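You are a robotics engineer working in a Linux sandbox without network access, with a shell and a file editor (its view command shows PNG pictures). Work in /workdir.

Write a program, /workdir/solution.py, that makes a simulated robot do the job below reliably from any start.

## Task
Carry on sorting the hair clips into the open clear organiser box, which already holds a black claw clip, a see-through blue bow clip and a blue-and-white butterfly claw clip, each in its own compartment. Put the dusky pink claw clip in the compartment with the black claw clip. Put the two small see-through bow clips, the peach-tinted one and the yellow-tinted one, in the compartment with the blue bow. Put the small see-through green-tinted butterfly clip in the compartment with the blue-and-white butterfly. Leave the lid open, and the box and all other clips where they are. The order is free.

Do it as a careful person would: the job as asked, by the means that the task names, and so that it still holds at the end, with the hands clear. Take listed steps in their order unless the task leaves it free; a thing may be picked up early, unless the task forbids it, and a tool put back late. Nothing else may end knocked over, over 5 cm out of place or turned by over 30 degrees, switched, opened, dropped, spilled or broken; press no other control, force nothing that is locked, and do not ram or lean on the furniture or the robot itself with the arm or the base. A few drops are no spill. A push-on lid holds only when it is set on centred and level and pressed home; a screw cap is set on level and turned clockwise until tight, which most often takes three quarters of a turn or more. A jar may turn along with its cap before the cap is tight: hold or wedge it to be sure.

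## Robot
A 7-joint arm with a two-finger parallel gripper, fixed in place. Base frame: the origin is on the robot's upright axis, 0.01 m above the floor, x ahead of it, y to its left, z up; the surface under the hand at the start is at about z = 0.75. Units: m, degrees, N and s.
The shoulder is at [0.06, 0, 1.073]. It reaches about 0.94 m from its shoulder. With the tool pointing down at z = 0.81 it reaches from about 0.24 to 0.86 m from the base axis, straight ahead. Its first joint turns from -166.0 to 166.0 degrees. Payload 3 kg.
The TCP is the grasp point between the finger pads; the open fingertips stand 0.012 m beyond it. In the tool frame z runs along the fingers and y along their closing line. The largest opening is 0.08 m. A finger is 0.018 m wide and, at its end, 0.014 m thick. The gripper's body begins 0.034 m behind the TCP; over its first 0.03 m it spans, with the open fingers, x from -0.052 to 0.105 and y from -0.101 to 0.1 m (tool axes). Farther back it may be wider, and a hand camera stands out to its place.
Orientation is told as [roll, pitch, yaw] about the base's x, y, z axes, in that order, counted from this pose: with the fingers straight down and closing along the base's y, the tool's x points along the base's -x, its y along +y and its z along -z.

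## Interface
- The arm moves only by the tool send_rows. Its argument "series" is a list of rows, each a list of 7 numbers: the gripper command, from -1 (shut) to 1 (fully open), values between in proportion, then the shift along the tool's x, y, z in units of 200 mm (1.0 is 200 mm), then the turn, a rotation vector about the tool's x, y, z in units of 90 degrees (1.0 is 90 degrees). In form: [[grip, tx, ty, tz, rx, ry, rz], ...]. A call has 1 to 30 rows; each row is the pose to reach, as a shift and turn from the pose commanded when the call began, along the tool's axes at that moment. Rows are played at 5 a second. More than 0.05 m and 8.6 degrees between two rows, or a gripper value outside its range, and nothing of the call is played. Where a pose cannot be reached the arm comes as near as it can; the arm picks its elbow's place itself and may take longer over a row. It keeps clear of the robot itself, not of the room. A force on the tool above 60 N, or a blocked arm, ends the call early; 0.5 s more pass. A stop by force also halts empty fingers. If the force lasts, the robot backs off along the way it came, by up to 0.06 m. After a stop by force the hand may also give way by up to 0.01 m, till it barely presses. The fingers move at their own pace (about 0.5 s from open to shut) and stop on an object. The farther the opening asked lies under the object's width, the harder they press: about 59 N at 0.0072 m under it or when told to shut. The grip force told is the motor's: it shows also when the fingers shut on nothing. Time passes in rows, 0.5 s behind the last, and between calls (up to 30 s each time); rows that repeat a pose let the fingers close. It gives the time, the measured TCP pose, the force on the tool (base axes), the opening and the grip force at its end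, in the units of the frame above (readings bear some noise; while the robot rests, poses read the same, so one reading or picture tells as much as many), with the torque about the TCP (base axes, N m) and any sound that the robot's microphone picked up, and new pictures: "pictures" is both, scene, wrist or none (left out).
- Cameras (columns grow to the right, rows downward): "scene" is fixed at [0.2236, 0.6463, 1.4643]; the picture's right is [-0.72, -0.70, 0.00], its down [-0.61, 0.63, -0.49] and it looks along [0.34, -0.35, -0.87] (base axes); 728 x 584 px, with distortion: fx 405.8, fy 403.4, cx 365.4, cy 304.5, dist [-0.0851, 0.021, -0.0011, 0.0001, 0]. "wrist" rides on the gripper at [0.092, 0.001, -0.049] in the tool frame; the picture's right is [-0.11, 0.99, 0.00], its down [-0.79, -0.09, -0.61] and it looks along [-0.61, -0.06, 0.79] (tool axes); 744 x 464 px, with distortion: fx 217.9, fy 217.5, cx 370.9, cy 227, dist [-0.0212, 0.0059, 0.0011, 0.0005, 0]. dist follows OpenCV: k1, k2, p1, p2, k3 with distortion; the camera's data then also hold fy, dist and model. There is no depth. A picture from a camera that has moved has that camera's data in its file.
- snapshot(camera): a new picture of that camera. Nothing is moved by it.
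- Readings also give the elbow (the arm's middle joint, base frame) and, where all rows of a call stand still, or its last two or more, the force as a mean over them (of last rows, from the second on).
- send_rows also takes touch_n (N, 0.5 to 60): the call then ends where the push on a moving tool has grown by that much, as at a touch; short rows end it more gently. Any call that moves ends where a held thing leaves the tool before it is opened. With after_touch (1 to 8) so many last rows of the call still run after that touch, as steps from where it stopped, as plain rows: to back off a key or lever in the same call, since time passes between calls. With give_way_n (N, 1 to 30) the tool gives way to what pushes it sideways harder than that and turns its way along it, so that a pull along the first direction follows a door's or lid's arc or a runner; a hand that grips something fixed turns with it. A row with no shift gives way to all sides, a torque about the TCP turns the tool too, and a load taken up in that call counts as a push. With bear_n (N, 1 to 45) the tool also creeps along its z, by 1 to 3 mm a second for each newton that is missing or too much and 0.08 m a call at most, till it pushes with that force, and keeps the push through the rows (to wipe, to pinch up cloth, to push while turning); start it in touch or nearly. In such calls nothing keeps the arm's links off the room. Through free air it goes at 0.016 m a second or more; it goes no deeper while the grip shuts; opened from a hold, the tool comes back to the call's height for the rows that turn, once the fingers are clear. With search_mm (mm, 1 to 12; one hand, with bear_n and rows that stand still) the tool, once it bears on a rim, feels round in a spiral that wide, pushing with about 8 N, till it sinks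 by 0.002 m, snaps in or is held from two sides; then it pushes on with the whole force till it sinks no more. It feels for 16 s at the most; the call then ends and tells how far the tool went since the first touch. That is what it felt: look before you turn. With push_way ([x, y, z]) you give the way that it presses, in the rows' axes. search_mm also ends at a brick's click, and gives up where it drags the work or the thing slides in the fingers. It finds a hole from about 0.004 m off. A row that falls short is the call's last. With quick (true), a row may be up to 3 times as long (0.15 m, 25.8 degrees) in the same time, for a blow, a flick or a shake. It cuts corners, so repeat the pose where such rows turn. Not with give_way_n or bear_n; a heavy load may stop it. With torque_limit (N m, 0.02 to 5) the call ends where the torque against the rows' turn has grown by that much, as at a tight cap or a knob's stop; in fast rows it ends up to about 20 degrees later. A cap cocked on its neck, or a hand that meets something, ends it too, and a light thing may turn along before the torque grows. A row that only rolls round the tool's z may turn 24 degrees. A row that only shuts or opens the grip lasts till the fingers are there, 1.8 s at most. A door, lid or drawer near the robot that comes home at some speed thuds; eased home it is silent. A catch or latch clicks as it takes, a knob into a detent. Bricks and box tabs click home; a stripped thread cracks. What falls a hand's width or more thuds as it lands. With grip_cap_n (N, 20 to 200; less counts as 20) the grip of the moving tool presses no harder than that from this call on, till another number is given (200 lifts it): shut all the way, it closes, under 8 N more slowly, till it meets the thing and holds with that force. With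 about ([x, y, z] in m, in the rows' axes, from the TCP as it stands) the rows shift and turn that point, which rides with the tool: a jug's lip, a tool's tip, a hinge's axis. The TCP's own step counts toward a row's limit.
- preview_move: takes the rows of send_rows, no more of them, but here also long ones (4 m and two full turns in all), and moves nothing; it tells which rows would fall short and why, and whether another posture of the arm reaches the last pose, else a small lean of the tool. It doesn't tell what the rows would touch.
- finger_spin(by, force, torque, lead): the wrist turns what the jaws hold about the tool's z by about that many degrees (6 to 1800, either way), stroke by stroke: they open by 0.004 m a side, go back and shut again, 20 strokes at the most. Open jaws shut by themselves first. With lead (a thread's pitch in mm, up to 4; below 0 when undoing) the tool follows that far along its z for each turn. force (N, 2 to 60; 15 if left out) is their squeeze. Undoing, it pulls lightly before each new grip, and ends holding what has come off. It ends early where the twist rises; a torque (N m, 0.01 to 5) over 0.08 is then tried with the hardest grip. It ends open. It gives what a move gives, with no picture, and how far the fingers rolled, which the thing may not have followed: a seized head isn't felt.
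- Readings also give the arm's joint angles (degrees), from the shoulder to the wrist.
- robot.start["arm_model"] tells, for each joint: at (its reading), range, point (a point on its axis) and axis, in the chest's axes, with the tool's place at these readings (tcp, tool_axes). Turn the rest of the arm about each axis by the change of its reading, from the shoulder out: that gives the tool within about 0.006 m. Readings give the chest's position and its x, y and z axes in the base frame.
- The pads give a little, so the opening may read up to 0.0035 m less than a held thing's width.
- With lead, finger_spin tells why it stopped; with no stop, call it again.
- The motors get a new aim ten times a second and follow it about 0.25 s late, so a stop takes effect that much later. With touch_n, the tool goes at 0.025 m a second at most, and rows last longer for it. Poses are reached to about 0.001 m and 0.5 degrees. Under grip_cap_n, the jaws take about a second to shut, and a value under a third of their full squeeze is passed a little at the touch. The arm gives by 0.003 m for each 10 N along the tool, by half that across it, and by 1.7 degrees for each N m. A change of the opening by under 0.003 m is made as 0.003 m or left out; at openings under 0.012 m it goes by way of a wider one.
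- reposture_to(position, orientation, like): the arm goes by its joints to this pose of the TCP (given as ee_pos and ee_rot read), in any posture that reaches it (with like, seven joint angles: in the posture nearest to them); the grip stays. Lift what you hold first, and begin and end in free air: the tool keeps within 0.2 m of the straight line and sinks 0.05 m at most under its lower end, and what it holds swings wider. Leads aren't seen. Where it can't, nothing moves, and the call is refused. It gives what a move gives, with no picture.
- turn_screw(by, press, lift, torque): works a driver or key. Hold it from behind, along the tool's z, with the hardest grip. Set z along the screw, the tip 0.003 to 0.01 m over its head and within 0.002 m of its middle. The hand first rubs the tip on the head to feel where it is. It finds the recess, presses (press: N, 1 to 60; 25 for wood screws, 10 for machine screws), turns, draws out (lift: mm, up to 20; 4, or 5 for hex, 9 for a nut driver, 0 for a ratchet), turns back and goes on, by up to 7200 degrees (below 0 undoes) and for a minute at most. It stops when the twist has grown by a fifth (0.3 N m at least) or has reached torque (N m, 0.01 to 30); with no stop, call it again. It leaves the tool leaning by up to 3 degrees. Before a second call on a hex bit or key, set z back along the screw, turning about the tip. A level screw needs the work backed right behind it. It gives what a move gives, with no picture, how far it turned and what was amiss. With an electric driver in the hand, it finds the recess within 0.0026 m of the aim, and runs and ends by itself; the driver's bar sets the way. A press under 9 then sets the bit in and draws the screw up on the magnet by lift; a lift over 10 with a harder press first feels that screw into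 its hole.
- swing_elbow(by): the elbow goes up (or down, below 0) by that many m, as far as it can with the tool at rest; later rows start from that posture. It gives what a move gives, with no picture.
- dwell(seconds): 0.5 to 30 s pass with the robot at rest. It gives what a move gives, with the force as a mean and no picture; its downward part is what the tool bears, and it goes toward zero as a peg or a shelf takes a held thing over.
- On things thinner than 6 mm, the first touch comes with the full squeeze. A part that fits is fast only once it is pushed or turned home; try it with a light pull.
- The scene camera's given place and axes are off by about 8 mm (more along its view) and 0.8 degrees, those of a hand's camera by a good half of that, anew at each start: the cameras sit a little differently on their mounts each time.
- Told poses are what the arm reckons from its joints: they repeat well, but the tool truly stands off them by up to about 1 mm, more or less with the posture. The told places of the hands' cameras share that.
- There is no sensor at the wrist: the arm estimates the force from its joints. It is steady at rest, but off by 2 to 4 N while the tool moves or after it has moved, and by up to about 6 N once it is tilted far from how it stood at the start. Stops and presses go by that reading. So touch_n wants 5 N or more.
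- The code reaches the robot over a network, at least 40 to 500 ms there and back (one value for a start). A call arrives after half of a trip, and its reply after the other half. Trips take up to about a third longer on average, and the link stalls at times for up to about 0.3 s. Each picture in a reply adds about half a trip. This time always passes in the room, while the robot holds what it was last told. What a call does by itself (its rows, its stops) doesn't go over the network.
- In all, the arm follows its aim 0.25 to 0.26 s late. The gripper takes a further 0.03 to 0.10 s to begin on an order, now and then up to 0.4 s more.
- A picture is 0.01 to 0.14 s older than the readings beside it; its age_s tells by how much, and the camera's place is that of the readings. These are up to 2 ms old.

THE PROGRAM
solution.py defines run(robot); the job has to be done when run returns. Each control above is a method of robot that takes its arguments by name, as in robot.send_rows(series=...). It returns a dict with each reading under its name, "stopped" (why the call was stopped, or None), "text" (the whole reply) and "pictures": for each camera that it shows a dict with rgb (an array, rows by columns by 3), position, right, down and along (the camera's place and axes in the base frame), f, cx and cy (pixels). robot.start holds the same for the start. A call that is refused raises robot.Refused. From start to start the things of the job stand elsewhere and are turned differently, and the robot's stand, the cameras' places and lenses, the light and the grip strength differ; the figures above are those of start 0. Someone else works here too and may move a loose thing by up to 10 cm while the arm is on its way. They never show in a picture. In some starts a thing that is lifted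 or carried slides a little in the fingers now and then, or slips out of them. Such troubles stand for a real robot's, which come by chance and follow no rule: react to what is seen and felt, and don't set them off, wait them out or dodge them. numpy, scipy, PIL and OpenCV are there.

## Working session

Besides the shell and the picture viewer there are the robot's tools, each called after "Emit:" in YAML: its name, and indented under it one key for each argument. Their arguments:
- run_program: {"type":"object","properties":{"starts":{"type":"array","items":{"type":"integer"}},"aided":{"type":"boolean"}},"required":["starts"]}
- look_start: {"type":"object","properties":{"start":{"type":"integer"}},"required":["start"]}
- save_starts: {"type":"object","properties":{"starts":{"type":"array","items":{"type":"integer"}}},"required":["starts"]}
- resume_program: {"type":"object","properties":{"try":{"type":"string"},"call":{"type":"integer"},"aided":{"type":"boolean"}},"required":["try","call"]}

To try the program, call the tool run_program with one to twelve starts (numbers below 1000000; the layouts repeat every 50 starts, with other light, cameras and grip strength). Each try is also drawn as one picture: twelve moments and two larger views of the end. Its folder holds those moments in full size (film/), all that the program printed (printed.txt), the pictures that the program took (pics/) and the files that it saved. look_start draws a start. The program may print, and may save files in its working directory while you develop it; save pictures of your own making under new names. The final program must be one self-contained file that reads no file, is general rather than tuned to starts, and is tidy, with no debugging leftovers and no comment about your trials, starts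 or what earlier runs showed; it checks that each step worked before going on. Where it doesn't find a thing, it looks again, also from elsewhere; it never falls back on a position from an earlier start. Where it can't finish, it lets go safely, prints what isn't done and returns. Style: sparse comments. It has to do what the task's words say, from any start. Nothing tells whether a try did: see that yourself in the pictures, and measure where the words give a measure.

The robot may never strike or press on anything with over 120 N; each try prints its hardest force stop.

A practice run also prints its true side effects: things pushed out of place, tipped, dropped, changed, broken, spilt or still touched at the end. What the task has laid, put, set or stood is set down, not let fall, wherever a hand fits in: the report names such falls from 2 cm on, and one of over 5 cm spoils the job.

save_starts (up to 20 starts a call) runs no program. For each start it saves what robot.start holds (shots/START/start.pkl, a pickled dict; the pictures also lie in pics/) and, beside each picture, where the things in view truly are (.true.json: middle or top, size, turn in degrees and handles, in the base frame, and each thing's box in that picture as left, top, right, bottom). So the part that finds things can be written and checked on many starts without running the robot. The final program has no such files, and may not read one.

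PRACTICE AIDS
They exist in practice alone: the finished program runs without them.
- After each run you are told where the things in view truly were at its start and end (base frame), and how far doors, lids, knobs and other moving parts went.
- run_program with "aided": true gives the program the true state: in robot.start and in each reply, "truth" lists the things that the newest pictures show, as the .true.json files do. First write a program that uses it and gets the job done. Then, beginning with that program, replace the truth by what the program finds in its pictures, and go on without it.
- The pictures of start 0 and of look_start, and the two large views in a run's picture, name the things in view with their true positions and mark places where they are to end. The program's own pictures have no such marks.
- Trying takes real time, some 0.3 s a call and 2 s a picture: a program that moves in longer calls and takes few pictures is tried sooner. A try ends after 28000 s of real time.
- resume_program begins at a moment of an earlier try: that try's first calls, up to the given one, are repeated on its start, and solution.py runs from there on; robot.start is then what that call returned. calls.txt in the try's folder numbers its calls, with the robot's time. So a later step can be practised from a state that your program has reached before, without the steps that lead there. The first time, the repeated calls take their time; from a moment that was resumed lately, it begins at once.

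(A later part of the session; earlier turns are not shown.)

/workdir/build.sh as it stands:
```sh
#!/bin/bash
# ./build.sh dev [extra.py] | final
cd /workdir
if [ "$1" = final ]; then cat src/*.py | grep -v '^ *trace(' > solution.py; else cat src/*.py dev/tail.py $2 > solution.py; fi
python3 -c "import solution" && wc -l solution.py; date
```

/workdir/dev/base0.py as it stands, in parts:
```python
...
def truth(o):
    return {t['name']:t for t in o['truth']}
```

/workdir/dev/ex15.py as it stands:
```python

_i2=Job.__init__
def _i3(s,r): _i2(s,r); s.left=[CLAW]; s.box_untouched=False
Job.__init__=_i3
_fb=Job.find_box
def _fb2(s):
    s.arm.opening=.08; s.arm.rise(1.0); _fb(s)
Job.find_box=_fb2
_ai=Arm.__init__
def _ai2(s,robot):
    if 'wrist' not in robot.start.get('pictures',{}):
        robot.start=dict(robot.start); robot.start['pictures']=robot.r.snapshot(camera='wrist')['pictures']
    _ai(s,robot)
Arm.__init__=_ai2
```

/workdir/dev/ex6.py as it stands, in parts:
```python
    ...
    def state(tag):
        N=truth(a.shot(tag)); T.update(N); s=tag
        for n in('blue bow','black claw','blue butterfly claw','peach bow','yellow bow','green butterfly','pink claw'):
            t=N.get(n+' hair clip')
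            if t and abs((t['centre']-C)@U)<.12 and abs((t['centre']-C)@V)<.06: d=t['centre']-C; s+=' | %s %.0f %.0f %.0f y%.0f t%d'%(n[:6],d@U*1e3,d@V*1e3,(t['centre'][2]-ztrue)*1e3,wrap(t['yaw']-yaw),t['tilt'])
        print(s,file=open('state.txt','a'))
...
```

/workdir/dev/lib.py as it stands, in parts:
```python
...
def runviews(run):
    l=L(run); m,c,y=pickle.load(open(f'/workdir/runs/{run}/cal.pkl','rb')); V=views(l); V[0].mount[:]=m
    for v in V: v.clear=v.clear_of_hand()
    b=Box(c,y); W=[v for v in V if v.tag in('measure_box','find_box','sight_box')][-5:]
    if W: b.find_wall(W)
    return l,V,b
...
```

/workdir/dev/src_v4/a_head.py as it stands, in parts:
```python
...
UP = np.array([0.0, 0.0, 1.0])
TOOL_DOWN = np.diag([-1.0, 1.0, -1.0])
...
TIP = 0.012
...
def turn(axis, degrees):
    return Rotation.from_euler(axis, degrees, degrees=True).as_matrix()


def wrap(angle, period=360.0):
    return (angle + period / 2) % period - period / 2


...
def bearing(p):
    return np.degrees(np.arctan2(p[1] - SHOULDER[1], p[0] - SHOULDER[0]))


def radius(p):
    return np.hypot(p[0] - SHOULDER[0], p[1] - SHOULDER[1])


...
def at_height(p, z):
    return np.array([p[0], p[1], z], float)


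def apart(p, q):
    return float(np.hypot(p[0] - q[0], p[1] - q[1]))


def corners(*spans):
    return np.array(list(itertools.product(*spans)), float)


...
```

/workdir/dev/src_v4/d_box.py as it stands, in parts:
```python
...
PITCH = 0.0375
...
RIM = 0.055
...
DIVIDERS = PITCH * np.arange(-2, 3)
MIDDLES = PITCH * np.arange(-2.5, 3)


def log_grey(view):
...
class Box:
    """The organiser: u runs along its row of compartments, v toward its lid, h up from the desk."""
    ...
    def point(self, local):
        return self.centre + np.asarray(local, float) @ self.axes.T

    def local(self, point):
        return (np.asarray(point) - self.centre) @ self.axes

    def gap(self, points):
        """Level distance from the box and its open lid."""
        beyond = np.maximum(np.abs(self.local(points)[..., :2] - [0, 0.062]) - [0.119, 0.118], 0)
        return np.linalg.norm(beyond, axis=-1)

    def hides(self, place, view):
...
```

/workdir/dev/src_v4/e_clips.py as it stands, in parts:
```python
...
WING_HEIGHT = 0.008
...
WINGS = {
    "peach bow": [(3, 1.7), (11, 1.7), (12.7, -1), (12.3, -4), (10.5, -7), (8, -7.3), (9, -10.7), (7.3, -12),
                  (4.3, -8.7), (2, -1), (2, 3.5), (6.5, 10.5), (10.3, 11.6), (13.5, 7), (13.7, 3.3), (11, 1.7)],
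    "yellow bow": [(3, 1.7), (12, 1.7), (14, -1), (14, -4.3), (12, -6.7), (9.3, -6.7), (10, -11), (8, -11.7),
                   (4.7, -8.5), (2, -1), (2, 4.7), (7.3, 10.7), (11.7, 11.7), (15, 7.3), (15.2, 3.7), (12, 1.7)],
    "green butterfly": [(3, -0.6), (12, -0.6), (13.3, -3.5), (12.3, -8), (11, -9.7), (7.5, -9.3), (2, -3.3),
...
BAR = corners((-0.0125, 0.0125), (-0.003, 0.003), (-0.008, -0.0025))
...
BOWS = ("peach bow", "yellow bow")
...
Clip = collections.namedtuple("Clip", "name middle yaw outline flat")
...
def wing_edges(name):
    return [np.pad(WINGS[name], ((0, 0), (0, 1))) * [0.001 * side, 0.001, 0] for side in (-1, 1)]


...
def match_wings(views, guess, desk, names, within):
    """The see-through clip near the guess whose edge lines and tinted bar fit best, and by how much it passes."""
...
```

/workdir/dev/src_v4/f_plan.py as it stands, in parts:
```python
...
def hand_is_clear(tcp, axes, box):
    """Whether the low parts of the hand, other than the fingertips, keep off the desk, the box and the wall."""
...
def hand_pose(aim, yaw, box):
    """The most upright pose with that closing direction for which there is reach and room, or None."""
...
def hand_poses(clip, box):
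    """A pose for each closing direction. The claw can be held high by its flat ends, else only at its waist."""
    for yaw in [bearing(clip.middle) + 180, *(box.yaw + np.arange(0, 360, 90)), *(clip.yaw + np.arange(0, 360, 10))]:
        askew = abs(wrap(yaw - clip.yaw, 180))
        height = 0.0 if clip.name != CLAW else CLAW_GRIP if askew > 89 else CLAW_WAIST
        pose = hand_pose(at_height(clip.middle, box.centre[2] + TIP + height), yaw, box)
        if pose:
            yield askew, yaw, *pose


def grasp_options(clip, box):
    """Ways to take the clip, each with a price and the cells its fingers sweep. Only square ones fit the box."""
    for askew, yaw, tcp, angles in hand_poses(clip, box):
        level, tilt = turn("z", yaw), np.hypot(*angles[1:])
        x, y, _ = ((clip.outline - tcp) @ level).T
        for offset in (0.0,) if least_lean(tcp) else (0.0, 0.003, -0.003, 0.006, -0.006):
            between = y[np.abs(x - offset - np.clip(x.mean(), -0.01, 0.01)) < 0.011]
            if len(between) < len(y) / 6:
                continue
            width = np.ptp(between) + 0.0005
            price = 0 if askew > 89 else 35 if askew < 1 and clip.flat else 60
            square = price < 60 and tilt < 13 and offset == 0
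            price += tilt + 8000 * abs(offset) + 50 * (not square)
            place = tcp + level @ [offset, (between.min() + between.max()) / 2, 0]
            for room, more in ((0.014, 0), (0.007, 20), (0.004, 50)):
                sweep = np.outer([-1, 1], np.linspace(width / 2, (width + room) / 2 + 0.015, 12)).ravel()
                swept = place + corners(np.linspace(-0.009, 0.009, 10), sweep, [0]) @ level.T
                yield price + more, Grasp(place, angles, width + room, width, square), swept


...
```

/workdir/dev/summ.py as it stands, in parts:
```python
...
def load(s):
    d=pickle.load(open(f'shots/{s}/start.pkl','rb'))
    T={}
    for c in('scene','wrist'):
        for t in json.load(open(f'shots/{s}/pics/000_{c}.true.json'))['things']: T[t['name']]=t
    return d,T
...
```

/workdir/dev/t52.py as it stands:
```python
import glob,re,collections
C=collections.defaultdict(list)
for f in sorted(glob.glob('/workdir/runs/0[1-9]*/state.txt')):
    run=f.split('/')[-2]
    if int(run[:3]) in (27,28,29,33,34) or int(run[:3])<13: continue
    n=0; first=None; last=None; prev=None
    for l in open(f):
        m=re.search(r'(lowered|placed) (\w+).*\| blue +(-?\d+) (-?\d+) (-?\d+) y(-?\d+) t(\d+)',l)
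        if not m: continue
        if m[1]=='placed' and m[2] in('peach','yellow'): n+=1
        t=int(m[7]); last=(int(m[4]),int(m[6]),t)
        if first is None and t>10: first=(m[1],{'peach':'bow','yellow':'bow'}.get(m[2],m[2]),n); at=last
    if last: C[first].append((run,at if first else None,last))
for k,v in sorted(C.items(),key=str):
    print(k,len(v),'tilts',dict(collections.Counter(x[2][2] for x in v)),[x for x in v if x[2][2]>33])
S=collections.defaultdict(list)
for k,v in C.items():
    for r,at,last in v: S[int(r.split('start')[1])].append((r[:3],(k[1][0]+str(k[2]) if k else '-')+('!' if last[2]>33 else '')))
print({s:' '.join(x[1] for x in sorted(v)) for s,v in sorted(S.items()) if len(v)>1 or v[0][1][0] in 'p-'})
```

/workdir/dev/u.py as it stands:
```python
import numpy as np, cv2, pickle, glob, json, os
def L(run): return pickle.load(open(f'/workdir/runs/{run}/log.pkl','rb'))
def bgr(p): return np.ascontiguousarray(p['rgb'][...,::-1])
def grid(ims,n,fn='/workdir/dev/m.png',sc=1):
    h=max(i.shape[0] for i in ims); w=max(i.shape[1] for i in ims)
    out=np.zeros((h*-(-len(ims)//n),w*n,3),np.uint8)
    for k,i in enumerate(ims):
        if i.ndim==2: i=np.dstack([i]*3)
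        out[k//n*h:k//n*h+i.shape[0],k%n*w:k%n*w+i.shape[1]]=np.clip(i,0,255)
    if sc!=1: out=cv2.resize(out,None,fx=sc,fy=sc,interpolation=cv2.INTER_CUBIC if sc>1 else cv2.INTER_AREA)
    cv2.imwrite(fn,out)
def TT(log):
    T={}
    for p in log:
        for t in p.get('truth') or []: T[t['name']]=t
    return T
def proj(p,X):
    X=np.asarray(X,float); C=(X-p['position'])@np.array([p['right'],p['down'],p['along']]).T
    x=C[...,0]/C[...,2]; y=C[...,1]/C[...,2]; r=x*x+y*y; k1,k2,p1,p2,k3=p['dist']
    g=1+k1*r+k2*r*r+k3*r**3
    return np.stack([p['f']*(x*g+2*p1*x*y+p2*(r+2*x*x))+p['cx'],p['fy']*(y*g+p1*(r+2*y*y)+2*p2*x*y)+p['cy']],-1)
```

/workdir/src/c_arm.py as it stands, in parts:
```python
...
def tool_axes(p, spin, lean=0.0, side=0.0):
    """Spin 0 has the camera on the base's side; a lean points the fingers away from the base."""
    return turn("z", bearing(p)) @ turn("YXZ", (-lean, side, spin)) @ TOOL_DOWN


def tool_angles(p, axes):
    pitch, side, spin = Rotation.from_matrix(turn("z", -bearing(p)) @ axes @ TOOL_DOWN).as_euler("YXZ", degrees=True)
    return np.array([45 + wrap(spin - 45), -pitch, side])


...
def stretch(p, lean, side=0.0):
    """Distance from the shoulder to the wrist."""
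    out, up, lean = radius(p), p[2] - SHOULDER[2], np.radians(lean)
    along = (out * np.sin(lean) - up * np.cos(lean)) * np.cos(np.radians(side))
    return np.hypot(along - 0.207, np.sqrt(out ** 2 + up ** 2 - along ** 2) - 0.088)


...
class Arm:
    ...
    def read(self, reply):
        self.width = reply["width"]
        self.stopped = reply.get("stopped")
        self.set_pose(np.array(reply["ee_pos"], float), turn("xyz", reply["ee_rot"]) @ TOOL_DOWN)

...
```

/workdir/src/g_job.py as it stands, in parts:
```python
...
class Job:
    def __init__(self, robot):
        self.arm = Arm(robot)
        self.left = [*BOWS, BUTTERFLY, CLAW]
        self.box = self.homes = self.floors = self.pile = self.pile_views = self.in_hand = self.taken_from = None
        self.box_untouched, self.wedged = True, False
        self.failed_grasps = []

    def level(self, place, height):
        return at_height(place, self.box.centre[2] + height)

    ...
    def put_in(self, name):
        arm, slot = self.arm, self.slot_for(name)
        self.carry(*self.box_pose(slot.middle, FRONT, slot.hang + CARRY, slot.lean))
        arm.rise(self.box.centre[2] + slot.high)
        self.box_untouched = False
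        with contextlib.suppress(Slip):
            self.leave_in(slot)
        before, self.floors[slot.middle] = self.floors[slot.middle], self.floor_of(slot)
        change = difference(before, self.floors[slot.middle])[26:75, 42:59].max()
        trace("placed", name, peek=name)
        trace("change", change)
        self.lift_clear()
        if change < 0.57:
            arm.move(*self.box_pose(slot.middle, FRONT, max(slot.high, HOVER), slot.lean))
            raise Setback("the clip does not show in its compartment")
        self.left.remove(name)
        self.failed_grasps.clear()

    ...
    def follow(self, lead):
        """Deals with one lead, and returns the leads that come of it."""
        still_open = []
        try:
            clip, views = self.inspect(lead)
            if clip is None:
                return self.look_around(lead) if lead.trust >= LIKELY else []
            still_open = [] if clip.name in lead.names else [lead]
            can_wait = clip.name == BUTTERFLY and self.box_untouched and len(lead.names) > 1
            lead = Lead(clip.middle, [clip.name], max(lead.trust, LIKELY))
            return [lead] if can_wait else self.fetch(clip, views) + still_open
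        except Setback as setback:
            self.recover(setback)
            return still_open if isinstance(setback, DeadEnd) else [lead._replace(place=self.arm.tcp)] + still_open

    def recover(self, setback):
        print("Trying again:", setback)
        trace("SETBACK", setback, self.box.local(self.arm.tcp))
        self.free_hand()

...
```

```bash
cd /workdir && cat > dev/t53.py <<'E'
from lib import *
l,V,box=runviews('037_start253')
print(len(V),[ (k,v.tag) for k,v in enumerate(V[36:43],36)])
views=V[39:41]
clip,m=match_wings(views,np.array([0.6718,0.0671,0.764]),box.centre[2],list(WINGS),0.04)
print(clip.name,box.local(clip.middle),wrap(clip.yaw-box.yaw),clip.flat,m, radius(clip.middle), bearing(clip.middle))
t=views[0].truth['yellow bow hair clip']; print(box.local(t['centre']),t['tilt'],wrap(t['yaw']-box.yaw))
aim=at_height(clip.middle,box.centre[2]+TIP)
for yaw in box.yaw+np.array([90,270]):
  for nod in range(-45,46,6):
    axes = turn("ZY", (yaw, nod)) @ TOOL_DOWN
    angles = tool_angles(aim, axes)
    tcp = aim - UP * ((corners((-0.009, 0.009), [0], [TIP]) @ axes[2]).min() + TIP)
    shanks = corners((-0.011, 0.011), np.linspace(-0.05, 0.05, 5), [-0.021])
    body = corners((-0.025, 0.025), np.linspace(-0.102, 0.102, 21), [-0.034])
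    camera = corners(np.linspace(0.03, 0.115, 9), (-0.024, 0.024), [-0.034])
    tips = corners((-0.009, 0.009), (-0.036, 0.036), [TIP])
    o=[]
    for P in (tips,shanks,body,camera):
        P=tcp+P@axes.T; h=box.local(P)[:,2]; low=P[h<RIM+.002]
        o.append((round(h.min(),3), round(box.local(low)[:,1].max(),3) if len(low) else None))
    print(yaw,nod,np.round(angles),round(stretch(aim,*angles[1:]),3),o)
cv2.imwrite('/tmp/a.png',np.hstack([v.rgb[...,::-1] for v in views]))
E
cd dev && python3 t53.py | sed 's/np.float64//g'
```

```text
355 [(36, 'new_in_pile'), (37, 'look_around'), (38, 'look_around'), (39, 'inspect'), (40, 'inspect'), (41, 'inspect'), (42, 'inspect')]
match [0.6718 0.0671 0.764 ] [(0.720404326915741, 'yel', 'up'), (0.6048790812492371, 'pea', 'up'), (0.36623910069465637, 'pea', 'ti')]
yellow bow [ 0.08437103 -0.06896365  0.008     ] 92.07833335850728 True 0.33040432691574095 0.6162801716751887 5.91411325501766
[ 0.0848707  -0.06894552  0.00501247] 0 90.07833335850728
-2.0783333585072654 -45 [-6. 45. -6.] 0.463 [((0.0), (-0.054)), ((0.022), (-0.076)), ((0.021), (-0.075)), ((-0.042), (-0.114))]
-2.0783333585072654 -39 [-6. 39. -5.] 0.463 [((0.0), (-0.054)), ((0.024), (-0.074)), ((0.026), (-0.11)), ((-0.031), (-0.114))]
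-2.0783333585072654 -33 [-7. 33. -4.] 0.466 [((0.0), (-0.055)), ((0.027), (-0.071)), ((0.03), (-0.108)), ((-0.019), (-0.113))]
-2.0783333585072654 -27 [-7. 27. -4.] 0.473 [((0.0), (-0.055)), ((0.028), (-0.069)), ((0.034), (-0.062)), ((-0.007), (-0.111))]
-2.0783333585072654 -21 [-7. 21. -3.] 0.482 [((0.0), (-0.056)), ((0.03), (-0.066)), ((0.037), (-0.058)), ((0.005), (-0.109))]
-2.0783333585072654 -15 [-8. 15. -2.] 0.495 [((0.0), (-0.057)), ((0.031), (-0.064)), ((0.04), (-0.054)), ((0.017), (-0.107))]
-2.0783333585072654 -9 [-8.  9. -1.] 0.51 [((0.0), (-0.058)), ((0.032), (-0.061)), ((0.043), (-0.05)), ((0.029), (-0.104))]
-2.0783333585072654 -3 [-8.  3. -0.] 0.528 [((0.0), (-0.059)), ((0.033), (-0.059)), ((0.045), (-0.046)), ((0.04), (-0.101))]
-2.0783333585072654 3 [-8. -3.  0.] 0.547 [((0.0), (-0.061)), ((0.033), (-0.057)), ((0.045), (-0.042)), ((0.048), (-0.097))]
-2.0783333585072654 9 [-8. -9.  1.] 0.568 [((0.0), (-0.062)), ((0.032), (-0.055)), ((0.043), (-0.039)), ((0.052), (-0.093))]
-2.0783333585072654 15 [ -8. -15.   2.] 0.59 [((0.0), (-0.063)), ((0.031), (-0.053)), ((0.04), (-0.036)), ((0.055), (-0.089))]
-2.0783333585072654 21 [ -7. -21.   3.] 0.613 [((0.0), (-0.065)), ((0.03), (-0.051)), ((0.037), (-0.033)), ((0.057), (-0.085))]
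-2.0783333585072654 27 [ -7. -27.   4.] 0.636 [((0.0), (-0.066)), ((0.028), (-0.05)), ((0.034), (-0.031)), ((0.059), None)]
-2.0783333585072654 33 [ -7. -33.   4.] 0.659 [((0.0), (-0.068)), ((0.027), (-0.048)), ((0.03), (-0.029)), ((0.06), None)]
-2.0783333585072654 39 [ -6. -39.   5.] 0.683 [((0.0), (-0.07)), ((0.024), (-0.047)), ((0.026), (-0.028)), ((0.06), None)]
-2.0783333585072654 45 [ -6. -45.   6.] 0.706 [((0.0), (-0.071)), ((0.022), (-0.046)), ((0.021), (-0.027)), ((0.06), None)]
177.92166664149272 -45 [174. -45.   6.] 0.706 [((0.0), (-0.071)), ((0.022), (-0.046)), ((0.021), (-0.027)), ((-0.042), (0.036))]
177.92166664149272 -39 [174. -39.   5.] 0.683 [((0.0), (-0.07)), ((0.024), (-0.047)), ((0.026), (-0.028)), ((-0.031), (0.042))]
177.92166664149272 -33 [173. -33.   4.] 0.659 [((0.0), (-0.068)), ((0.027), (-0.048)), ((0.03), (-0.029)), ((-0.019), (0.046))]
177.92166664149272 -27 [173. -27.   4.] 0.636 [((0.0), (-0.066)), ((0.028), (-0.05)), ((0.034), (-0.031)), ((-0.007), (0.049))]
177.92166664149272 -21 [173. -21.   3.] 0.613 [((0.0), (-0.065)), ((0.03), (-0.051)), ((0.037), (-0.033)), ((0.005), (0.051))]
177.92166664149272 -15 [172. -15.   2.] 0.59 [((0.0), (-0.063)), ((0.031), (-0.053)), ((0.04), (-0.036)), ((0.017), (0.051))]
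177.92166664149272 -9 [172.  -9.   1.] 0.568 [((0.0), (-0.062)), ((0.032), (-0.055)), ((0.043), (-0.039)), ((0.029), (0.05))]
177.92166664149272 -3 [172.  -3.   0.] 0.547 [((0.0), (-0.061)), ((0.033), (-0.057)), ((0.045), (-0.042)), ((0.04), (0.048))]
177.92166664149272 3 [172.   3.  -0.] 0.528 [((0.0), (-0.059)), ((0.033), (-0.059)), ((0.045), (-0.046)), ((0.048), (0.044))]
177.92166664149272 9 [172.   9.  -1.] 0.51 [((0.0), (-0.058)), ((0.032), (-0.061)), ((0.043), (-0.05)), ((0.052), (-0.013))]
177.92166664149272 15 [172.  15.  -2.] 0.495 [((0.0), (-0.057)), ((0.031), (-0.064)), ((0.04), (-0.054)), ((0.055), (-0.049))]
177.92166664149272 21 [173.  21.  -3.] 0.482 [((0.0), (-0.056)), ((0.03), (-0.066)), ((0.037), (-0.058)), ((0.057), (-0.053))]
177.92166664149272 27 [173.  27.  -4.] 0.473 [((0.0), (-0.055)), ((0.028), (-0.069)), ((0.034), (-0.062)), ((0.059), None)]
177.92166664149272 33 [173.  33.  -4.] 0.466 [((0.0), (-0.055)), ((0.027), (-0.071)), ((0.03), (-0.108)), ((0.06), None)]
177.92166664149272 39 [174.  39.  -5.] 0.463 [((0.0), (-0.054)), ((0.024), (-0.074)), ((0.026), (-0.11)), ((0.06), None)]
177.92166664149272 45 [174.  45.  -6.] 0.463 [((0.0), (-0.054)), ((0.022), (-0.076)), ((0.021), (-0.075)), ((0.06), None)]
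```

View /tmp/a.png

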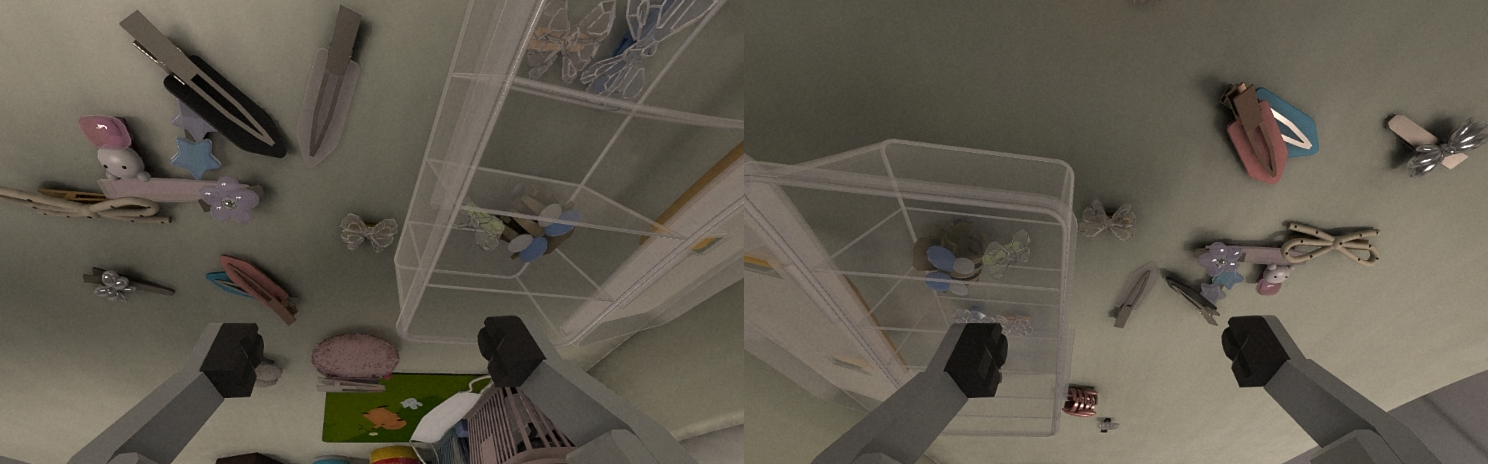

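```bash
cd /workdir && python3 dev/t52.py; grep -E "lowered|placed" runs/037_start251/state.txt | cut -c1-220; grep -E "lowered|placed" runs/037_start257/state.txt | cut -c1-220;  grep -E "lowered|placed" runs/037_start250/state.txt | cut -c1-220
```

```text
('lowered', 'bow', 1) 5 tilts {27: 3, 32: 1, 28: 1} []
('lowered', 'bow', 2) 1 tilts {27: 1} []
('lowered', 'green', 1) 2 tilts {28: 1, 27: 1} []
('lowered', 'green', 2) 1 tilts {32: 1} []
('lowered', 'pink', 1) 3 tilts {16: 1, 27: 2} []
('lowered', 'pink', 2) 6 tilts {27: 3, 28: 2, 41: 1} [('037_start251', (28, -25, 41), (27, -25, 41))]
('placed', '0', 0) 5 tilts {28: 2, 27: 3} []
('placed', '0', 1) 3 tilts {27: 2, 30: 1} []
('placed', 'bow', 1) 19 tilts {27: 12, 28: 5, 29: 2} []
('placed', 'bow', 2) 24 tilts {27: 15, 28: 7, 29: 1, 31: 1} []
('placed', 'green', 1) 11 tilts {27: 8, 28: 3} []
('placed', 'green', 2) 12 tilts {16: 1, 27: 7, 30: 1, 31: 1, 28: 2} []
('placed', 'pink', 1) 1 tilts {27: 1} []
('placed', 'pink', 2) 15 tilts {31: 3, 41: 2, 27: 5, 28: 1, 30: 2, 40: 1, 32: 1} [('017_start128', (25, -26, 41), (25, -26, 41)), ('024_start128', (25, -52, 40), (25, -52, 40)), ('026_start211', (27, -24, 41), (27, -24, 41))]
None 2 tilts {1: 1, 0: 1} []
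{0: 'g2 p2', 12: 'p2', 13: 'p1 - g1', 22: 'b1 g2', 52: 'p2', 53: 'p2', 55: 'b1 g1', 58: '01 g1 b1', 60: 'g2 b2 p2', 62: 'p1 b1', 69: 'p2', 73: 'p2', 77: 'p2', 101: '- b2 b2 00', 104: 'b2 g1 00', 107: 'b1 p2 g1 b1', 114: 'b1 g2 g1', 117: 'p2 b1', 118: 'b1 b1 b2', 121: 'b2 b2', 124: 'p2 00', 125: 'p2 p2', 128: 'p2! b2 p2! b2 b2', 129: 'p2 g1 00', 163: '01 b2', 202: 'b1 00', 211: 'p2!', 213: 'b2 g2 g2', 215: 'p2', 217: 'p2', 219: 'b1 b1', 224: 'p1', 228: 'g1 b2', 251: 'p2!', 253: 'p1', 257: 'p2'}
  94 p19 lowered peach bow [0.0002 -0.0012 0.0201] 0.0289 None | inhand [1. 0. 6.] y0 t0 | clear -0 -3 29 y0 t0 | blue  -20 18 12 y-2 t0 | peach -18 -1 26 y90 t0
 108 p21 placed peach bow | clear 0 -3 29 y0 t0 | blue  -19 18 12 y-2 t0 | peach -18 -10 11 y81 t0
 144 p26 lowered green butterfly [0.0004 -0.0118 0.0380] 0.0308 None | inhand [-0.  0.  6.] y1 t0 | clear 0 -3 29 y0 t0 | blue  -19 18 12 y-2 t0 | green 56 -12 44 y-89 t0
 158 p28 placed green butterfly | clear -0 -3 29 y0 t0 | blue  -20 18 12 y-2 t1 | green 64 -23 10 y-88 t41
 193 p33 lowered yellow bow [-0.0007 -0.0057 0.0287] 0.0312 None | inhand [-1.  0.  6.] y0 t0 | clear 0 -3 29 y0 t0 | blue  -19 18 12 y-2 t1 | yello -21 -6 35 y-90 t0
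 207 p35 placed yellow bow | clear 0 -2 29 y0 t0 | blue  -19 18 12 y-2 t1 | yello -9 -9 18 y-68 t99
 243 p42 lowered pink claw [0.0010 -0.0073 0.0341] 0.0359 None | inhand [ 2. -1. 26.] y0 t104 | clear 1 -3 29 y0 t0 | blue  -20 28 16 y-25 t41 | pink  -91 -7 20 y90 t104
 258 p44 placed pink claw | clear -1 -3 29 y1 t0 | blue  -21 27 16 y-25 t41 | pink  -93 -6 10 y90 t104
 135 p26 lowered peach bow [-0.0002 -0.0017 0.0201] 0.0288 None | inhand [1. 0. 6.] y-1 t0 | clear 0 -3 27 y0 t0 | blue  -20 19 11 y-3 t0 | peach -18 -2 26 y89 t0
 150 p28 placed peach bow | clear 0 -3 27 y0 t0 | blue  -20 19 11 y-3 t0 | peach -18 -9 9 y80 t0
 192 p33 lowered yellow bow [0.0005 -0.0058 0.0288] 0.0312 None | inhand [-1.  0.  6.] y-1 t0 | clear 0 -3 27 y0 t0 | blue  -20 19 11 y-3 t0 | yello -19 -6 35 y89 t0
 208 p35 placed yellow bow | clear 0 -3 27 y0 t0 | blue  -20 19 11 y-3 t1 | yello -23 -2 21 y98 t2
 279 p48 lowered green butterfly [0.0001 -0.0117 0.0382] 0.0308 None | inhand [-0. -0.  5.] y1 t0 | clear 0 -3 27 y-0 t0 | blue  -19 19 11 y-3 t1 | green 56 -11 45 y-89 t0
 294 p50 placed green butterfly | clear -0 -3 27 y0 t0 | blue  -20 19 11 y-3 t1 | green 61 -24 9 y78 t0
 338 p57 lowered pink claw [0.0006 -0.0069 0.0389] 0.0359 stopped in row 26: the force on the tool changed by as much as was asked; the commanded po | inhand [ 1. -0. 26.] y0 t104 | clear 0 -3 27 y0 t0 | blue  -20 19 16 
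 353 p59 placed pink claw | clear 0 -3 27 y0 t0 | blue  -20 19 16 y-7 t28 | pink  -92 -8 15 y91 t107
 157 p26 lowered peach bow [-0.0000 -0.0018 0.0190] 0.0288 None | inhand [ 1. -0.  6.] y1 t0 | clear 1 -2 27 y-0 t0 | blue  -18 18 10 y-2 t0 | peach -18 -2 25 y-89 t0
 172 p28 placed peach bow | clear 1 -2 27 y-0 t0 | blue  -18 18 10 y-2 t0 | peach -20 -8 9 y-63 t0
 259 p38 lowered yellow bow [-0.0005 -0.0061 0.0283] 0.0312 None | inhand [ 0. -1.  6.] y-0 t0 | clear 1 -2 27 y-0 t0 | blue  -18 18 10 y-2 t0 | yello -19 -6 35 y-90 t0
 274 p40 placed yellow bow | clear 1 -2 27 y-0 t0 | blue  -19 18 15 y-5 t31 | yello -4 -12 17 y-87 t99
 336 p49 lowered green butterfly [-0.0004 -0.0116 0.0373] 0.0308 None | inhand [ 2. -0.  6.] y-1 t0 | clear 1 -2 27 y-0 t0 | blue  -20 19 15 y-5 t31 | green 57 -11 44 y-90 t0
 351 p51 placed green butterfly | clear 1 -3 27 y-0 t0 | blue  -19 17 15 y-7 t27 | green 58 -15 16 y-95 t49
 393 p58 lowered pink claw [-0.0002 -0.0079 0.0345] 0.036 None | inhand [ 2. -1. 28.] y0 t104 | clear 1 -3 27 y-0 t0 | blue  -19 18 15 y-7 t27 | pink  -92 -7 19 y91 t104
 409 p60 placed pink claw | clear 1 -3 27 y-0 t0 | blue  -19 18 15 y-7 t27 | pink  -91 -8 8 y86 t104
```

```bash
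cd /workdir && cat > dev/t54.py <<'E'
import glob,re,collections
for f in sorted(glob.glob('/workdir/runs/0[1-9]*/state.txt')):
    run=f.split('/')[-2]
    if int(run[:3]) in (27,28,29,33,34) or int(run[:3])<13: continue
    rows=[]; first=None
    for l in open(f):
        m=re.search(r'(lowered|placed) (\w+).*\| clear (.*) t\d+ \| blue +(-?\d+) (-?\d+) (-?\d+) y(-?\d+) t(\d+)(?: \| (.*))?',l)
        if not m: continue
        rows.append(m)
        if first is None and int(m[8])>10: first=m
    if first and first[2]=='pink':
        bows=[m[9][6:] for m in rows if m[1]=='placed' and m[2] in('peach','yellow') and m[9]]
        k=rows.index(first); pk=[m for m in rows if m[2]=='pink']
        b=rows[rows.index(pk[0])-1]
        print(run[:3],run[9:],'TIP' if int(rows[-1][8])>33 else '   ',bows,'pre y%s t%s'%(b[7],b[8]),'box',[b[3]]+[m[3] for m in pk],'stop' if 'stopped' in pk[0].string else '', '->',pk[-1][5],pk[-1][7],pk[-1][8])
E
python3 dev/t54.py | tr -d "'"; ls runs | grep -E "^02[78]"; cut -c1-200 runs/028*/printed.txt | head -40
```

```text
013 12     [-19 -9 10 y180 t44, -19 -21 10 y-178 t14] pre y-2 t1 box [-0 -3 27 y-0, 0 -3 27 y-0, 0 -3 27 y-0]  -> 18 -7 27
013 13     [-19 -16 9 y-16 t35] pre y-3 t1 box [-0 -4 27 y0, -0 -3 27 y0, -0 -3 27 y0]  -> 19 -8 27
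015 62     [-17 -10 12 y-179 t44] pre y-2 t1 box [1 -3 28 y-0, 1 -3 28 y-0]  -> 18 -2 16
016 0     [-17 -9 10 y-7 t0, -18 -30 11 y-174 t44] pre y-2 t1 box [-1 -3 28 y0, -1 -2 28 y-0, -1 -2 28 y-0]  -> 18 -5 31
017 117     [-19 -11 10 y180 t44, -19 -33 10 y180 t44] pre y-2 t1 box [-0 -3 27 y1, 0 -2 27 y1, 0 -2 27 y1]  -> 19 -4 31
017 124     [-18 -9 12 y165 t44, -19 -5 22 y43 t6] pre y-3 t1 box [1 -4 29 y-0, 1 -2 29 y0, 1 -2 29 y0]  -> 19 -8 27
017 125     [-17 -10 9 y1 t35, -19 -9 71 y179 t8] pre y-2 t1 box [0 -3 28 y-0, -0 -2 28 y-0, -0 -3 28 y1]  -> 20 -7 28
017 128 TIP [-18 -8 9 y-10 t0, -18 -28 10 y4 t20] pre y-3 t1 box [-1 -3 27 y0, -1 -3 27 y0, -1 -3 27 y0]  -> 25 -26 41
017 129     [-20 -10 9 y7 t10, -20 -25 14 y149 t32] pre y-3 t1 box [-0 -4 27 y0, -1 -4 27 y0, -1 -4 27 y0]  -> 18 -5 31
023 107     [-17 -6 9 y11 t36, -21 -32 10 y-174 t8] pre y-3 t1 box [0 -3 27 y0, -0 -2 27 y1, -0 -2 27 y0]  -> 20 -9 27
023 125     [-16 -8 10 y-7 t0, -20 -5 19 y58 t51] pre y-2 t1 box [-0 -2 28 y-0, -0 -2 28 y-0, -0 -3 28 y1]  -> 19 -3 28
023 52     [-22 -18 9 y-17 t0, -19 -2 10 y171 t44] pre y-3 t1 box [1 -3 27 y0, 1 -3 27 y0, -1 -3 27 y0]  -> 21 -14 30
024 128 TIP [-17 -9 9 y-4 t0, -14 -18 15 y95 t37] pre y-3 t1 box [-0 -4 27 y0, -0 -3 27 y0, -0 -3 27 y0]  -> 25 -52 40
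024 53     [-23 -12 9 y-35 t35, -22 -15 15 y-155 t32] pre y-3 t1 box [0 -3 27 y-0, 0 -3 27 y0, 0 -3 27 y-0]  -> 18 -7 27
024 69     [-16 -4 10 y149 t0, -20 -5 18 y-138 t29] pre y-3 t1 box [-0 -4 28 y0, -0 -4 28 y0, -0 -3 28 y0]  -> 18 -9 27
024 73     [-18 -10 11 y179 t44, -18 -31 11 y-177 t44] pre y-2 t1 box [-0 -3 27 y-0, -1 -4 27 y-0, -1 -3 27 y-0]  -> 17 -5 32
024 77     [-18 -10 11 y179 t44, -18 -29 11 y-168 t44] pre y-3 t1 box [-1 -3 28 y-0, -1 -3 28 y-0, -0 -3 28 y-0]  -> 19 -9 27
026 211 TIP [-23 -10 10 y-84 t0, -27 -14 11 y92 t44] pre y-3 t1 box [-0 -4 28 y0, -2 -3 28 y0, -1 -3 28 y0]  -> 27 -24 41
035 215     [-19 -9 9 y71 t0, -31 -18 17 y92 t107] pre y-2 t1 box [-1 -4 27 y1, -0 -4 27 y-0, -0 -4 27 y-1]  -> 17 -5 30
035 217     [-21 -8 9 y-62 t0, -24 -22 10 y92 t44] pre y-3 t1 box [1 -3 27 y0, 1 -3 27 y0, 0 -3 27 y0]  -> 22 -9 27
036 224     [-18 -11 10 y84 t0, -12 -9 19 y114 t52] pre y-3 t1 box [-1 -5 28 y0, -1 -4 28 y0, -1 -4 28 y0] stop -> 18 -8 27
036 60     [-16 -6 10 y-37 t9, -20 -16 16 y75 t42] pre y-2 t1 box [1 -4 28 y-0, 1 -4 28 y-0, 1 -4 28 y-0]  -> 18 -7 27
037 251 TIP [-18 -10 11 y81 t0, -9 -9 18 y-68 t99] pre y-2 t1 box [0 -2 29 y0, 1 -3 29 y0, -1 -3 29 y1]  -> 27 -25 41
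037 253     [-16 -10 8 y96 t0] pre y-3 t1 box [1 -3 26 y-0, -0 -3 26 y-0, 0 -3 26 y0]  -> 18 -8 27
037 257     [-18 -9 9 y80 t0, -23 -2 21 y98 t2] pre y-3 t1 box [-0 -3 27 y0, 0 -3 27 y0, 0 -3 27 y0] stop -> 19 -7 28
027_start211
028_start211
0 clear 744 228 790 y-98 t0 | blue  768 245 773 y-101 t1 | peach 737 241 771 y177 t35 | yello 738 256 773 y-6 t44 | black 781 318 770 y-101 t97
down 0.8178 532.0 clear 744 228 790 y-98 t0 | blue  768 245 773 y-101 t2 | peach 737 241 771 y177 t35 | yello 738 256 773 y-6 t44 | black 781 318 770 y-101 t97
down 0.8119 533.6 clear 745 229 790 y-98 t0 | blue  773 245 778 y-107 t27 | peach 737 241 771 y177 t35 | yello 738 256 773 y-6 t44 | black 782 318 770 y-101 t97
down 0.8065 535.2 clear 745 229 790 y-98 t0 | blue  773 245 778 y-107 t27 | peach 737 242 771 y177 t35 | yello 738 256 773 y-6 t44 | black 786 318 770 y-99 t97
open clear 744 229 790 y-98 t0 | blue  773 245 778 y-107 t27 | peach 736 242 771 y177 t35 | yello 738 256 773 y-6 t44 | black 786 318 770 y-97 t97
```

```bash
cd /workdir && cat >> dev/t52.py <<'E'
for g in ('bow','green','0','pink'):
    print(g,sorted(collections.Counter((x[1][1]) for k,v in C.items() if k and k[1]==g for x in v).items()))
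    print('  v',sorted(collections.Counter((x[1][0]) for k,v in C.items() if k and k[1]==g for x in v).items()))
E
python3 dev/t52.py | tail -8; for r in 037_start251 026_start211; do t=$(grep "lowered pink" runs/$r/state.txt | awk '{print $1}'); awk -v t=$t '$1>t-9 && $1<t+8' runs/$r/moves.txt | sed -E 's/\] \[[-0-9., ]+\] /] /' | cut -c1-140; echo; done
```

```text
bow [(-19, 1), (-14, 1), (-11, 1), (-9, 4), (-8, 6), (-7, 11), (-6, 6), (-5, 13), (-4, 4), (-3, 1), (-2, 1)]
  v [(17, 4), (18, 24), (19, 17), (20, 2), (21, 1), (27, 1)]
green [(-9, 4), (-8, 8), (-7, 1), (-6, 2), (-5, 3), (-4, 3), (-3, 3), (-2, 1), (117, 1)]
  v [(16, 1), (17, 6), (18, 10), (19, 4), (20, 1), (22, 2), (24, 1), (34, 1)]
0 [(-8, 2), (-7, 2), (-6, 2), (-5, 2)]
  v [(11, 1), (14, 1), (15, 2), (16, 2), (17, 2)]
pink [(-52, 1), (-26, 1), (-25, 1), (-24, 1), (-14, 1), (-9, 4), (-8, 3), (-7, 3), (-5, 4), (-4, 1), (-3, 2), (-2, 3)]
  v [(17, 2), (18, 9), (19, 6), (20, 2), (21, 1), (22, 1), (25, 2), (27, 1), (28, 1)]
235.5 4 [0.7739, 0.2178, 0.8578] 0.0359 [0.3, 1.6, -0.7] None None
237.4 1 [0.7737, 0.2175, 0.8564] 0.0359 [0.7, 0.5, -0.5] None None
243.4 26 [0.7729, 0.2159, 0.8063] 0.0359 [-1.3, -0.2, 0.1] None None
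245.1 3 [0.7729, 0.2163, 0.8062] 0.0386 [-1.2, 1.2, -1.2] None None
246.0 1 [0.7727, 0.2164, 0.8122] 0.0386 [-1.4, 0.6, -0.5] None None
248.9 6 [0.7728, 0.2163, 0.8121] 0.0 [-1.5, 0.7, -0.3] None None
250.5 3 [0.7728, 0.2163, 0.8121] 0.039 [-1.4, 0.7, -0.2] None None

393.1 4 [0.7538, 0.3214, 0.8582] 0.0355 [0.7, -0.4, -1.0] None None
395.1 1 [0.7541, 0.3209, 0.8579] 0.0355 [0.5, -0.3, -1.3] None None
401.1 26 [0.754, 0.3216, 0.8071] 0.0355 [-0.2, 0.1, 1.8] None None
403.3 3 [0.754, 0.3216, 0.8074] 0.0377 [-0.2, 0.2, 1.9] None None
404.3 1 [0.7538, 0.3214, 0.8125] 0.0377 [-0.6, -1.9, -0.1] None None
407.6 6 [0.7539, 0.3215, 0.8125] 0.0 [-0.6, -1.9, 0.1] None None
```

```bash
cd /workdir && cp -r src dev/src_v5 && python3 - <<'E'
import re
def sub(f,a,b):
    s=open(f).read(); assert s.count(a)==1,(f,a,s.count(a)); open(f,'w').write(s.replace(a,b))
sub('src/d_box.py','''MIDDLES = PITCH * np.arange(-2.5, 3)
''','''MIDDLES = PITCH * np.arange(-2.5, 3)
OUTLINE_MIDDLE, OUTLINE_HALF = np.array([0.0, 0.062]), np.array([0.119, 0.118])
''')
sub('src/d_box.py','''        beyond = np.maximum(np.abs(self.local(points)[..., :2] - [0, 0.062]) - [0.119, 0.118], 0)
        return np.linalg.norm(beyond, axis=-1)
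''','''        beyond = np.maximum(np.abs(self.local(points)[..., :2] - OUTLINE_MIDDLE) - OUTLINE_HALF, 0)
        return np.linalg.norm(beyond, axis=-1)

    def kept_off(self, place, gap):
        """The place, moved straight out from the nearest side to that distance if it is closer."""
        if self.gap(place) >= gap:
            return place
        local = self.local(place)[:2] - OUTLINE_MIDDLE
        lacks = OUTLINE_HALF + gap - np.abs(local)
        return place + self.axes[:, lacks.argmin()] * np.copysign(lacks.min(), local[lacks.argmin()])
''')
sub('src/f_plan.py','''    for yaw in [bearing(clip.middle) + 180, *(box.yaw''','''    aim = box.kept_off(clip.middle, 0.016)
    for yaw in [bearing(clip.middle) + 180, *(box.yaw''')
sub('src/f_plan.py','''hand_pose(at_height(clip.middle, box.centre[2] + TIP + height), yaw, box)''','''hand_pose(at_height(aim, box.centre[2] + TIP + height), yaw, box)''')
sub('src/f_plan.py','''            if len(between) < len(y) / 6:
''','''            if len(between) < len(y) / 6 or not hand_is_clear(tcp + offset * level[:, 0], axes, box):
''')
sub('src/f_plan.py','''        level, tilt = turn("z", yaw), np.hypot(*angles[1:])
''','''        level, axes, tilt = turn("z", yaw), tool_axes(tcp, *angles), np.hypot(*angles[1:])
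''')
sub('src/g_job.py','if change < 0.57:','if change < (0.57 if name in BOWS else 0.47):')
sub('src/g_job.py','''        self.failed_grasps = []
''','''        self.failed_grasps, self.dead_ends = [], []
''')
sub('src/g_job.py','''        except Setback as setback:
            self.recover(setback)
            return still_open if isinstance(setback, DeadEnd) else [lead._replace(place=self.arm.tcp)] + still_open
''','''        except DeadEnd as setback:
            self.dead_ends.append(lead.place)
            self.recover(setback)
            return still_open
        except Setback as setback:
            self.recover(setback)
            return [lead._replace(place=self.arm.tcp)] + still_open
''')
sub('src/g_job.py','''            can_wait = clip.name''','''            if sum(apart(clip.middle, place) < 0.01 for place in self.dead_ends) > 1:
                return []
            can_wait = clip.name''')
E
cat > dev/t55.py <<'E'
from lib import *
import lib
lib.trace=lambda *a,**k:None
# map: which placings beside the box have a hand pose
for run in ('037_start253','024_start77','016_start0','035_start215'):
    m,c,y=pickle.load(open(f'/workdir/runs/{run}/cal.pkl','rb')); box=Box(c,y,y)
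    print(run,round(radius(c),3),round(bearing(c)),round(wrap(y+90-bearing(c))))
    for label,cases in (('front',[(u,v,a) for v,a in ((-.062,0),(-.066,90),(-.068,45),(-.078,0),(-.078,45)) for u in(-.1,0,.1)]),('left',[(u,v,a) for u,a in((-.127,90),(-.131,0),(-.14,45)) for v in(-.03,.03)]),('right',[(u,v,a) for u,a in((.127,90),(.131,0),(.14,45)) for v in(-.03,.03)])):
        o=[]
        for u,v,a in cases:
            name='yellow bow'; middle=box.point([u,v,WING_HEIGHT]); yaw=box.yaw+a
            edges = [np.linspace(edge[:-1], edge[1:], 5).reshape(-1, 3) for edge in [*wing_edges(name), BAR]]
            clip=Clip(name,middle,yaw,middle+np.vstack(edges)@turn('z',yaw).T,True)
            G=sorted(grasp_options(clip,box),key=lambda g:g[0])
            o.append('-' if not G else '%d/%d/%d'%tuple(G[0][1].angles))
        print(' ',label,' '.join(o))
E
cd dev && python3 t55.py
```

```text
037_start253 0.7 12 -14
  front 157/22/-9 165/23/-6 173/23/-2 157/22/-9 165/23/-6 173/23/-2 152/18/-9 165/23/-6 179/20/0 -23/8/-3 -15/8/-2 -6/8/-1 -23/8/-3 -15/8/-2 -6/8/-1
  left 62/-10/-21 - 62/-10/-21 - 63/-7/-16 -
  right -93/1/23 -93/1/23 -93/1/23 -93/1/23 87/0/8 87/0/8
024_start77 0.729 -72 -9
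  front 163/22/-7 171/23/-3 179/23/0 163/22/-7 171/23/-3 179/23/0 158/19/-8 171/23/-3 183/20/1 -17/8/-2 -9/8/-1 0/8/0 -17/8/-2 -9/8/-1 0/8/0
  left 68/-8/-22 - 68/-8/-22 - -105/-3/-11 -
  right -87/0/23 -87/0/23 -87/0/23 -87/0/23 92/0/8 92/0/8
016_start0 0.724 17 -15
  front 157/22/-9 164/23/-6 172/23/-3 157/22/-9 164/23/-6 172/23/-3 152/18/-10 164/23/-6 179/20/0 -24/8/-3 -16/8/-2 -7/8/-1 -24/8/-3 -16/8/-2 -7/8/-1
  left 62/-10/-21 - 62/-10/-21 - 62/-8/-16 -
  right -94/1/23 -94/1/23 -94/1/23 -94/1/23 86/0/8 86/0/8
035_start215 0.738 -77 -6
  front 166/23/-6 173/23/-2 181/23/0 166/23/-6 173/23/-2 181/23/0 161/19/-7 173/23/-2 186/20/2 -15/8/-2 -6/8/-1 1/8/0 -15/8/-2 -6/8/-1 1/8/0
  left 71/-7/-22 - 71/-7/-22 - -107/-2/-8 -
  right -85/-1/23 -85/-1/23 -85/-1/23 -85/-1/23 94/0/8 94/0/8
```

```bash
cd /workdir; sed -n '75,95p' runs/037_start253/calls.txt | cut -c1-100; sed -i 's/s.left=\[CLAW\]/s.left=[BOWS[1]]/' dev/ex15.py && ./build.sh dev dev/ex15.py
```

```text
75 127.3 s send_rows
76 128.9 s dwell
77 130.3 s send_rows
78 131.1 s send_rows
79 131.3 s snapshot
80 132.2 s snapshot
81 133.2 s send_rows
82 134.4 s send_rows
83 135.2 s send_rows
84 137.4 s send_rows
85 137.5 s snapshot
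86 140.5 s send_rows
87 140.6 s snapshot
88 145.2 s send_rows
89 145.4 s snapshot
90 148.6 s send_rows
91 148.7 s snapshot
92 151.5 s send_rows
93 152.9 s send_rows
94 156.7 s send_rows
95 159.3 s send_rows
1324 solution.py
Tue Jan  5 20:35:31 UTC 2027
```

```bash
cd /workdir && sed -n '96,108p' runs/037_start253/calls.txt | cut -c1-100
```

```text
96 159.4 s snapshot
97 160.9 s send_rows
98 163.6 s send_rows
99 165.2 s dwell
100 166.2 s send_rows
101 167.4 s send_rows
102 167.5 s snapshot
103 170.3 s send_rows
104 170.4 s snapshot
105 174.6 s send_rows
106 174.7 s snapshot
107 177.9 s send_rows
108 178.0 s snapshot
```

Emit:
resume_program:
  try: "037_start253"
  call: 104
  aided: true

```text
start 253: the program ran to its end; ended at 348 s after 99 calls; force stops 0; side effects: green butterfly hair clip was let fall 5 cm into its place; picture: runs/038_start253/film.png
truly, at the start (base frame, m): pink claw hair clip middle [0.678, 0.3, 0.761], turned -27.0 degrees; organiser box first compartment top [0.748, 0.238, 0.757], turned -92.0 degrees; peach bow hair clip middle [0.442, 0.216, 0.761], turned -75.0 degrees; organiser box third compartment top [0.746, 0.163, 0.757], turned -92.0 degrees; green butterfly hair clip middle [0.629, 0.249, 0.761], turned -173.0 degrees; organiser box fifth compartment top [0.743, 0.088, 0.757], turned -92.0 degrees; yellow bow hair clip middle [0.493, 0.276, 0.761], turned 133.0 degrees; cream spotted bow hair clip middle [0.526, 0.067, 0.763], turned 1.0 degrees; silver bow hair clip middle [0.517, 0.001, 0.761], turned -19.0 degrees; pink bear hair clip middle [0.551, 0.099, 0.762], turned -87.0 degrees; long pale pink hair clip middle [0.572, 0.08, 0.761], turned 3.0 degrees; lilac flower hair clip middle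 [0.601, 0.08, 0.767], turned 14.0 degrees; blue star hair clip middle [0.588, 0.106, 0.761], turned -98.0 degrees; black flat hair clip jaw middle [0.598, 0.13, 0.765], turned to -0.0 degrees (shut 0.0, open 26.0); pink flat hair clip jaw middle [0.611, 0.007, 0.766], turned to -0.0 degrees (shut 0.0, open 26.0); pink flat hair clip middle [0.605, 0.011, 0.761], turned 140.0 degrees
truly, at the end (base frame, m): pink claw hair clip middle [0.678, 0.3, 0.761], turned -27.0 degrees; organiser box first compartment top [0.748, 0.238, 0.757], turned -92.0 degrees; peach bow hair clip middle [0.735, 0.164, 0.764], turned -3.0 degrees; organiser box third compartment top [0.746, 0.163, 0.757], turned -92.0 degrees; green butterfly hair clip middle [0.728, 0.083, 0.771], turned 166.0 degrees; organiser box fifth compartment top [0.743, 0.088, 0.757], turned -92.0 degrees; yellow bow hair clip middle [0.739, 0.15, 0.77], turned -6.0 degrees; clear organiser box middle [0.742, 0.144, 0.782], turned -92.0 degrees; yellow bow hair clip jaw middle [0.74, 0.156, 0.771], turned to -0.0 degrees (shut 0.0, open 24.0); blue bow hair clip middle [0.765, 0.164, 0.77], turned -100.0 degrees; yellow box handle middle [0.825, 0.141, 0.786], turned to 0.4 degrees (shut 0.0, open 90.0); blue butterfly claw hair clip jaw middle [0.758, 0.087, 0.781], turned to -0.0 degrees (shut 0.0, open 52.0); black claw hair clip jaw middle [0.771, 0.237, 0.772], turned to -0.0 degrees (shut 0.0, open 52.0); organiser box lid middle [0.849, 0.141, 0.786], turned to 194.0 degrees (shut 0.0, open 194.0); blue butterfly claw hair clip middle [0.758, 0.086, 0.767], turned -112.0 degrees; black claw hair clip middle [0.768, 0.237, 0.763], turned -95.0 degrees
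truly, parts that move: black flat hair clip jaw turns from 0 (shut) to 26 (open) degrees: -0 at the start, -0 to -0 on the way, -0 at the end; pink flat hair clip jaw turns from 0 (shut) to 26 (open) degrees: -0 at the start, -0 to -0 on the way, -0 at the end; frosted flat hair clip jaw turns from 0 (shut) to 26 (open) degrees: -0 at the start, -0 to -0 on the way, -0 at the end; blue butterfly claw hair clip jaw turns from 0 (shut) to 52 (open) degrees: -0 at the start, -0 to -0 on the way, -0 at the end; yellow box handle turns from 0 (shut) to 90 (open) degrees: 0.3 at the start, 0.3 to 0.4 on the way, 0.4 at the end; organiser box lid turns from 0 (shut) to 194 (open) degrees: 194 at the start, 194 to 194 on the way, 194 at the end; black claw hair clip jaw turns from 0 (shut) to 52 (open) degrees: -0 at the start, -0 to -0 on the way, -0 at the end; pink claw hair clip jaw turns from 0 (shut) to 52 (open) degrees: -0 at the start, -0 to -0 on the way, -0 at the end
```

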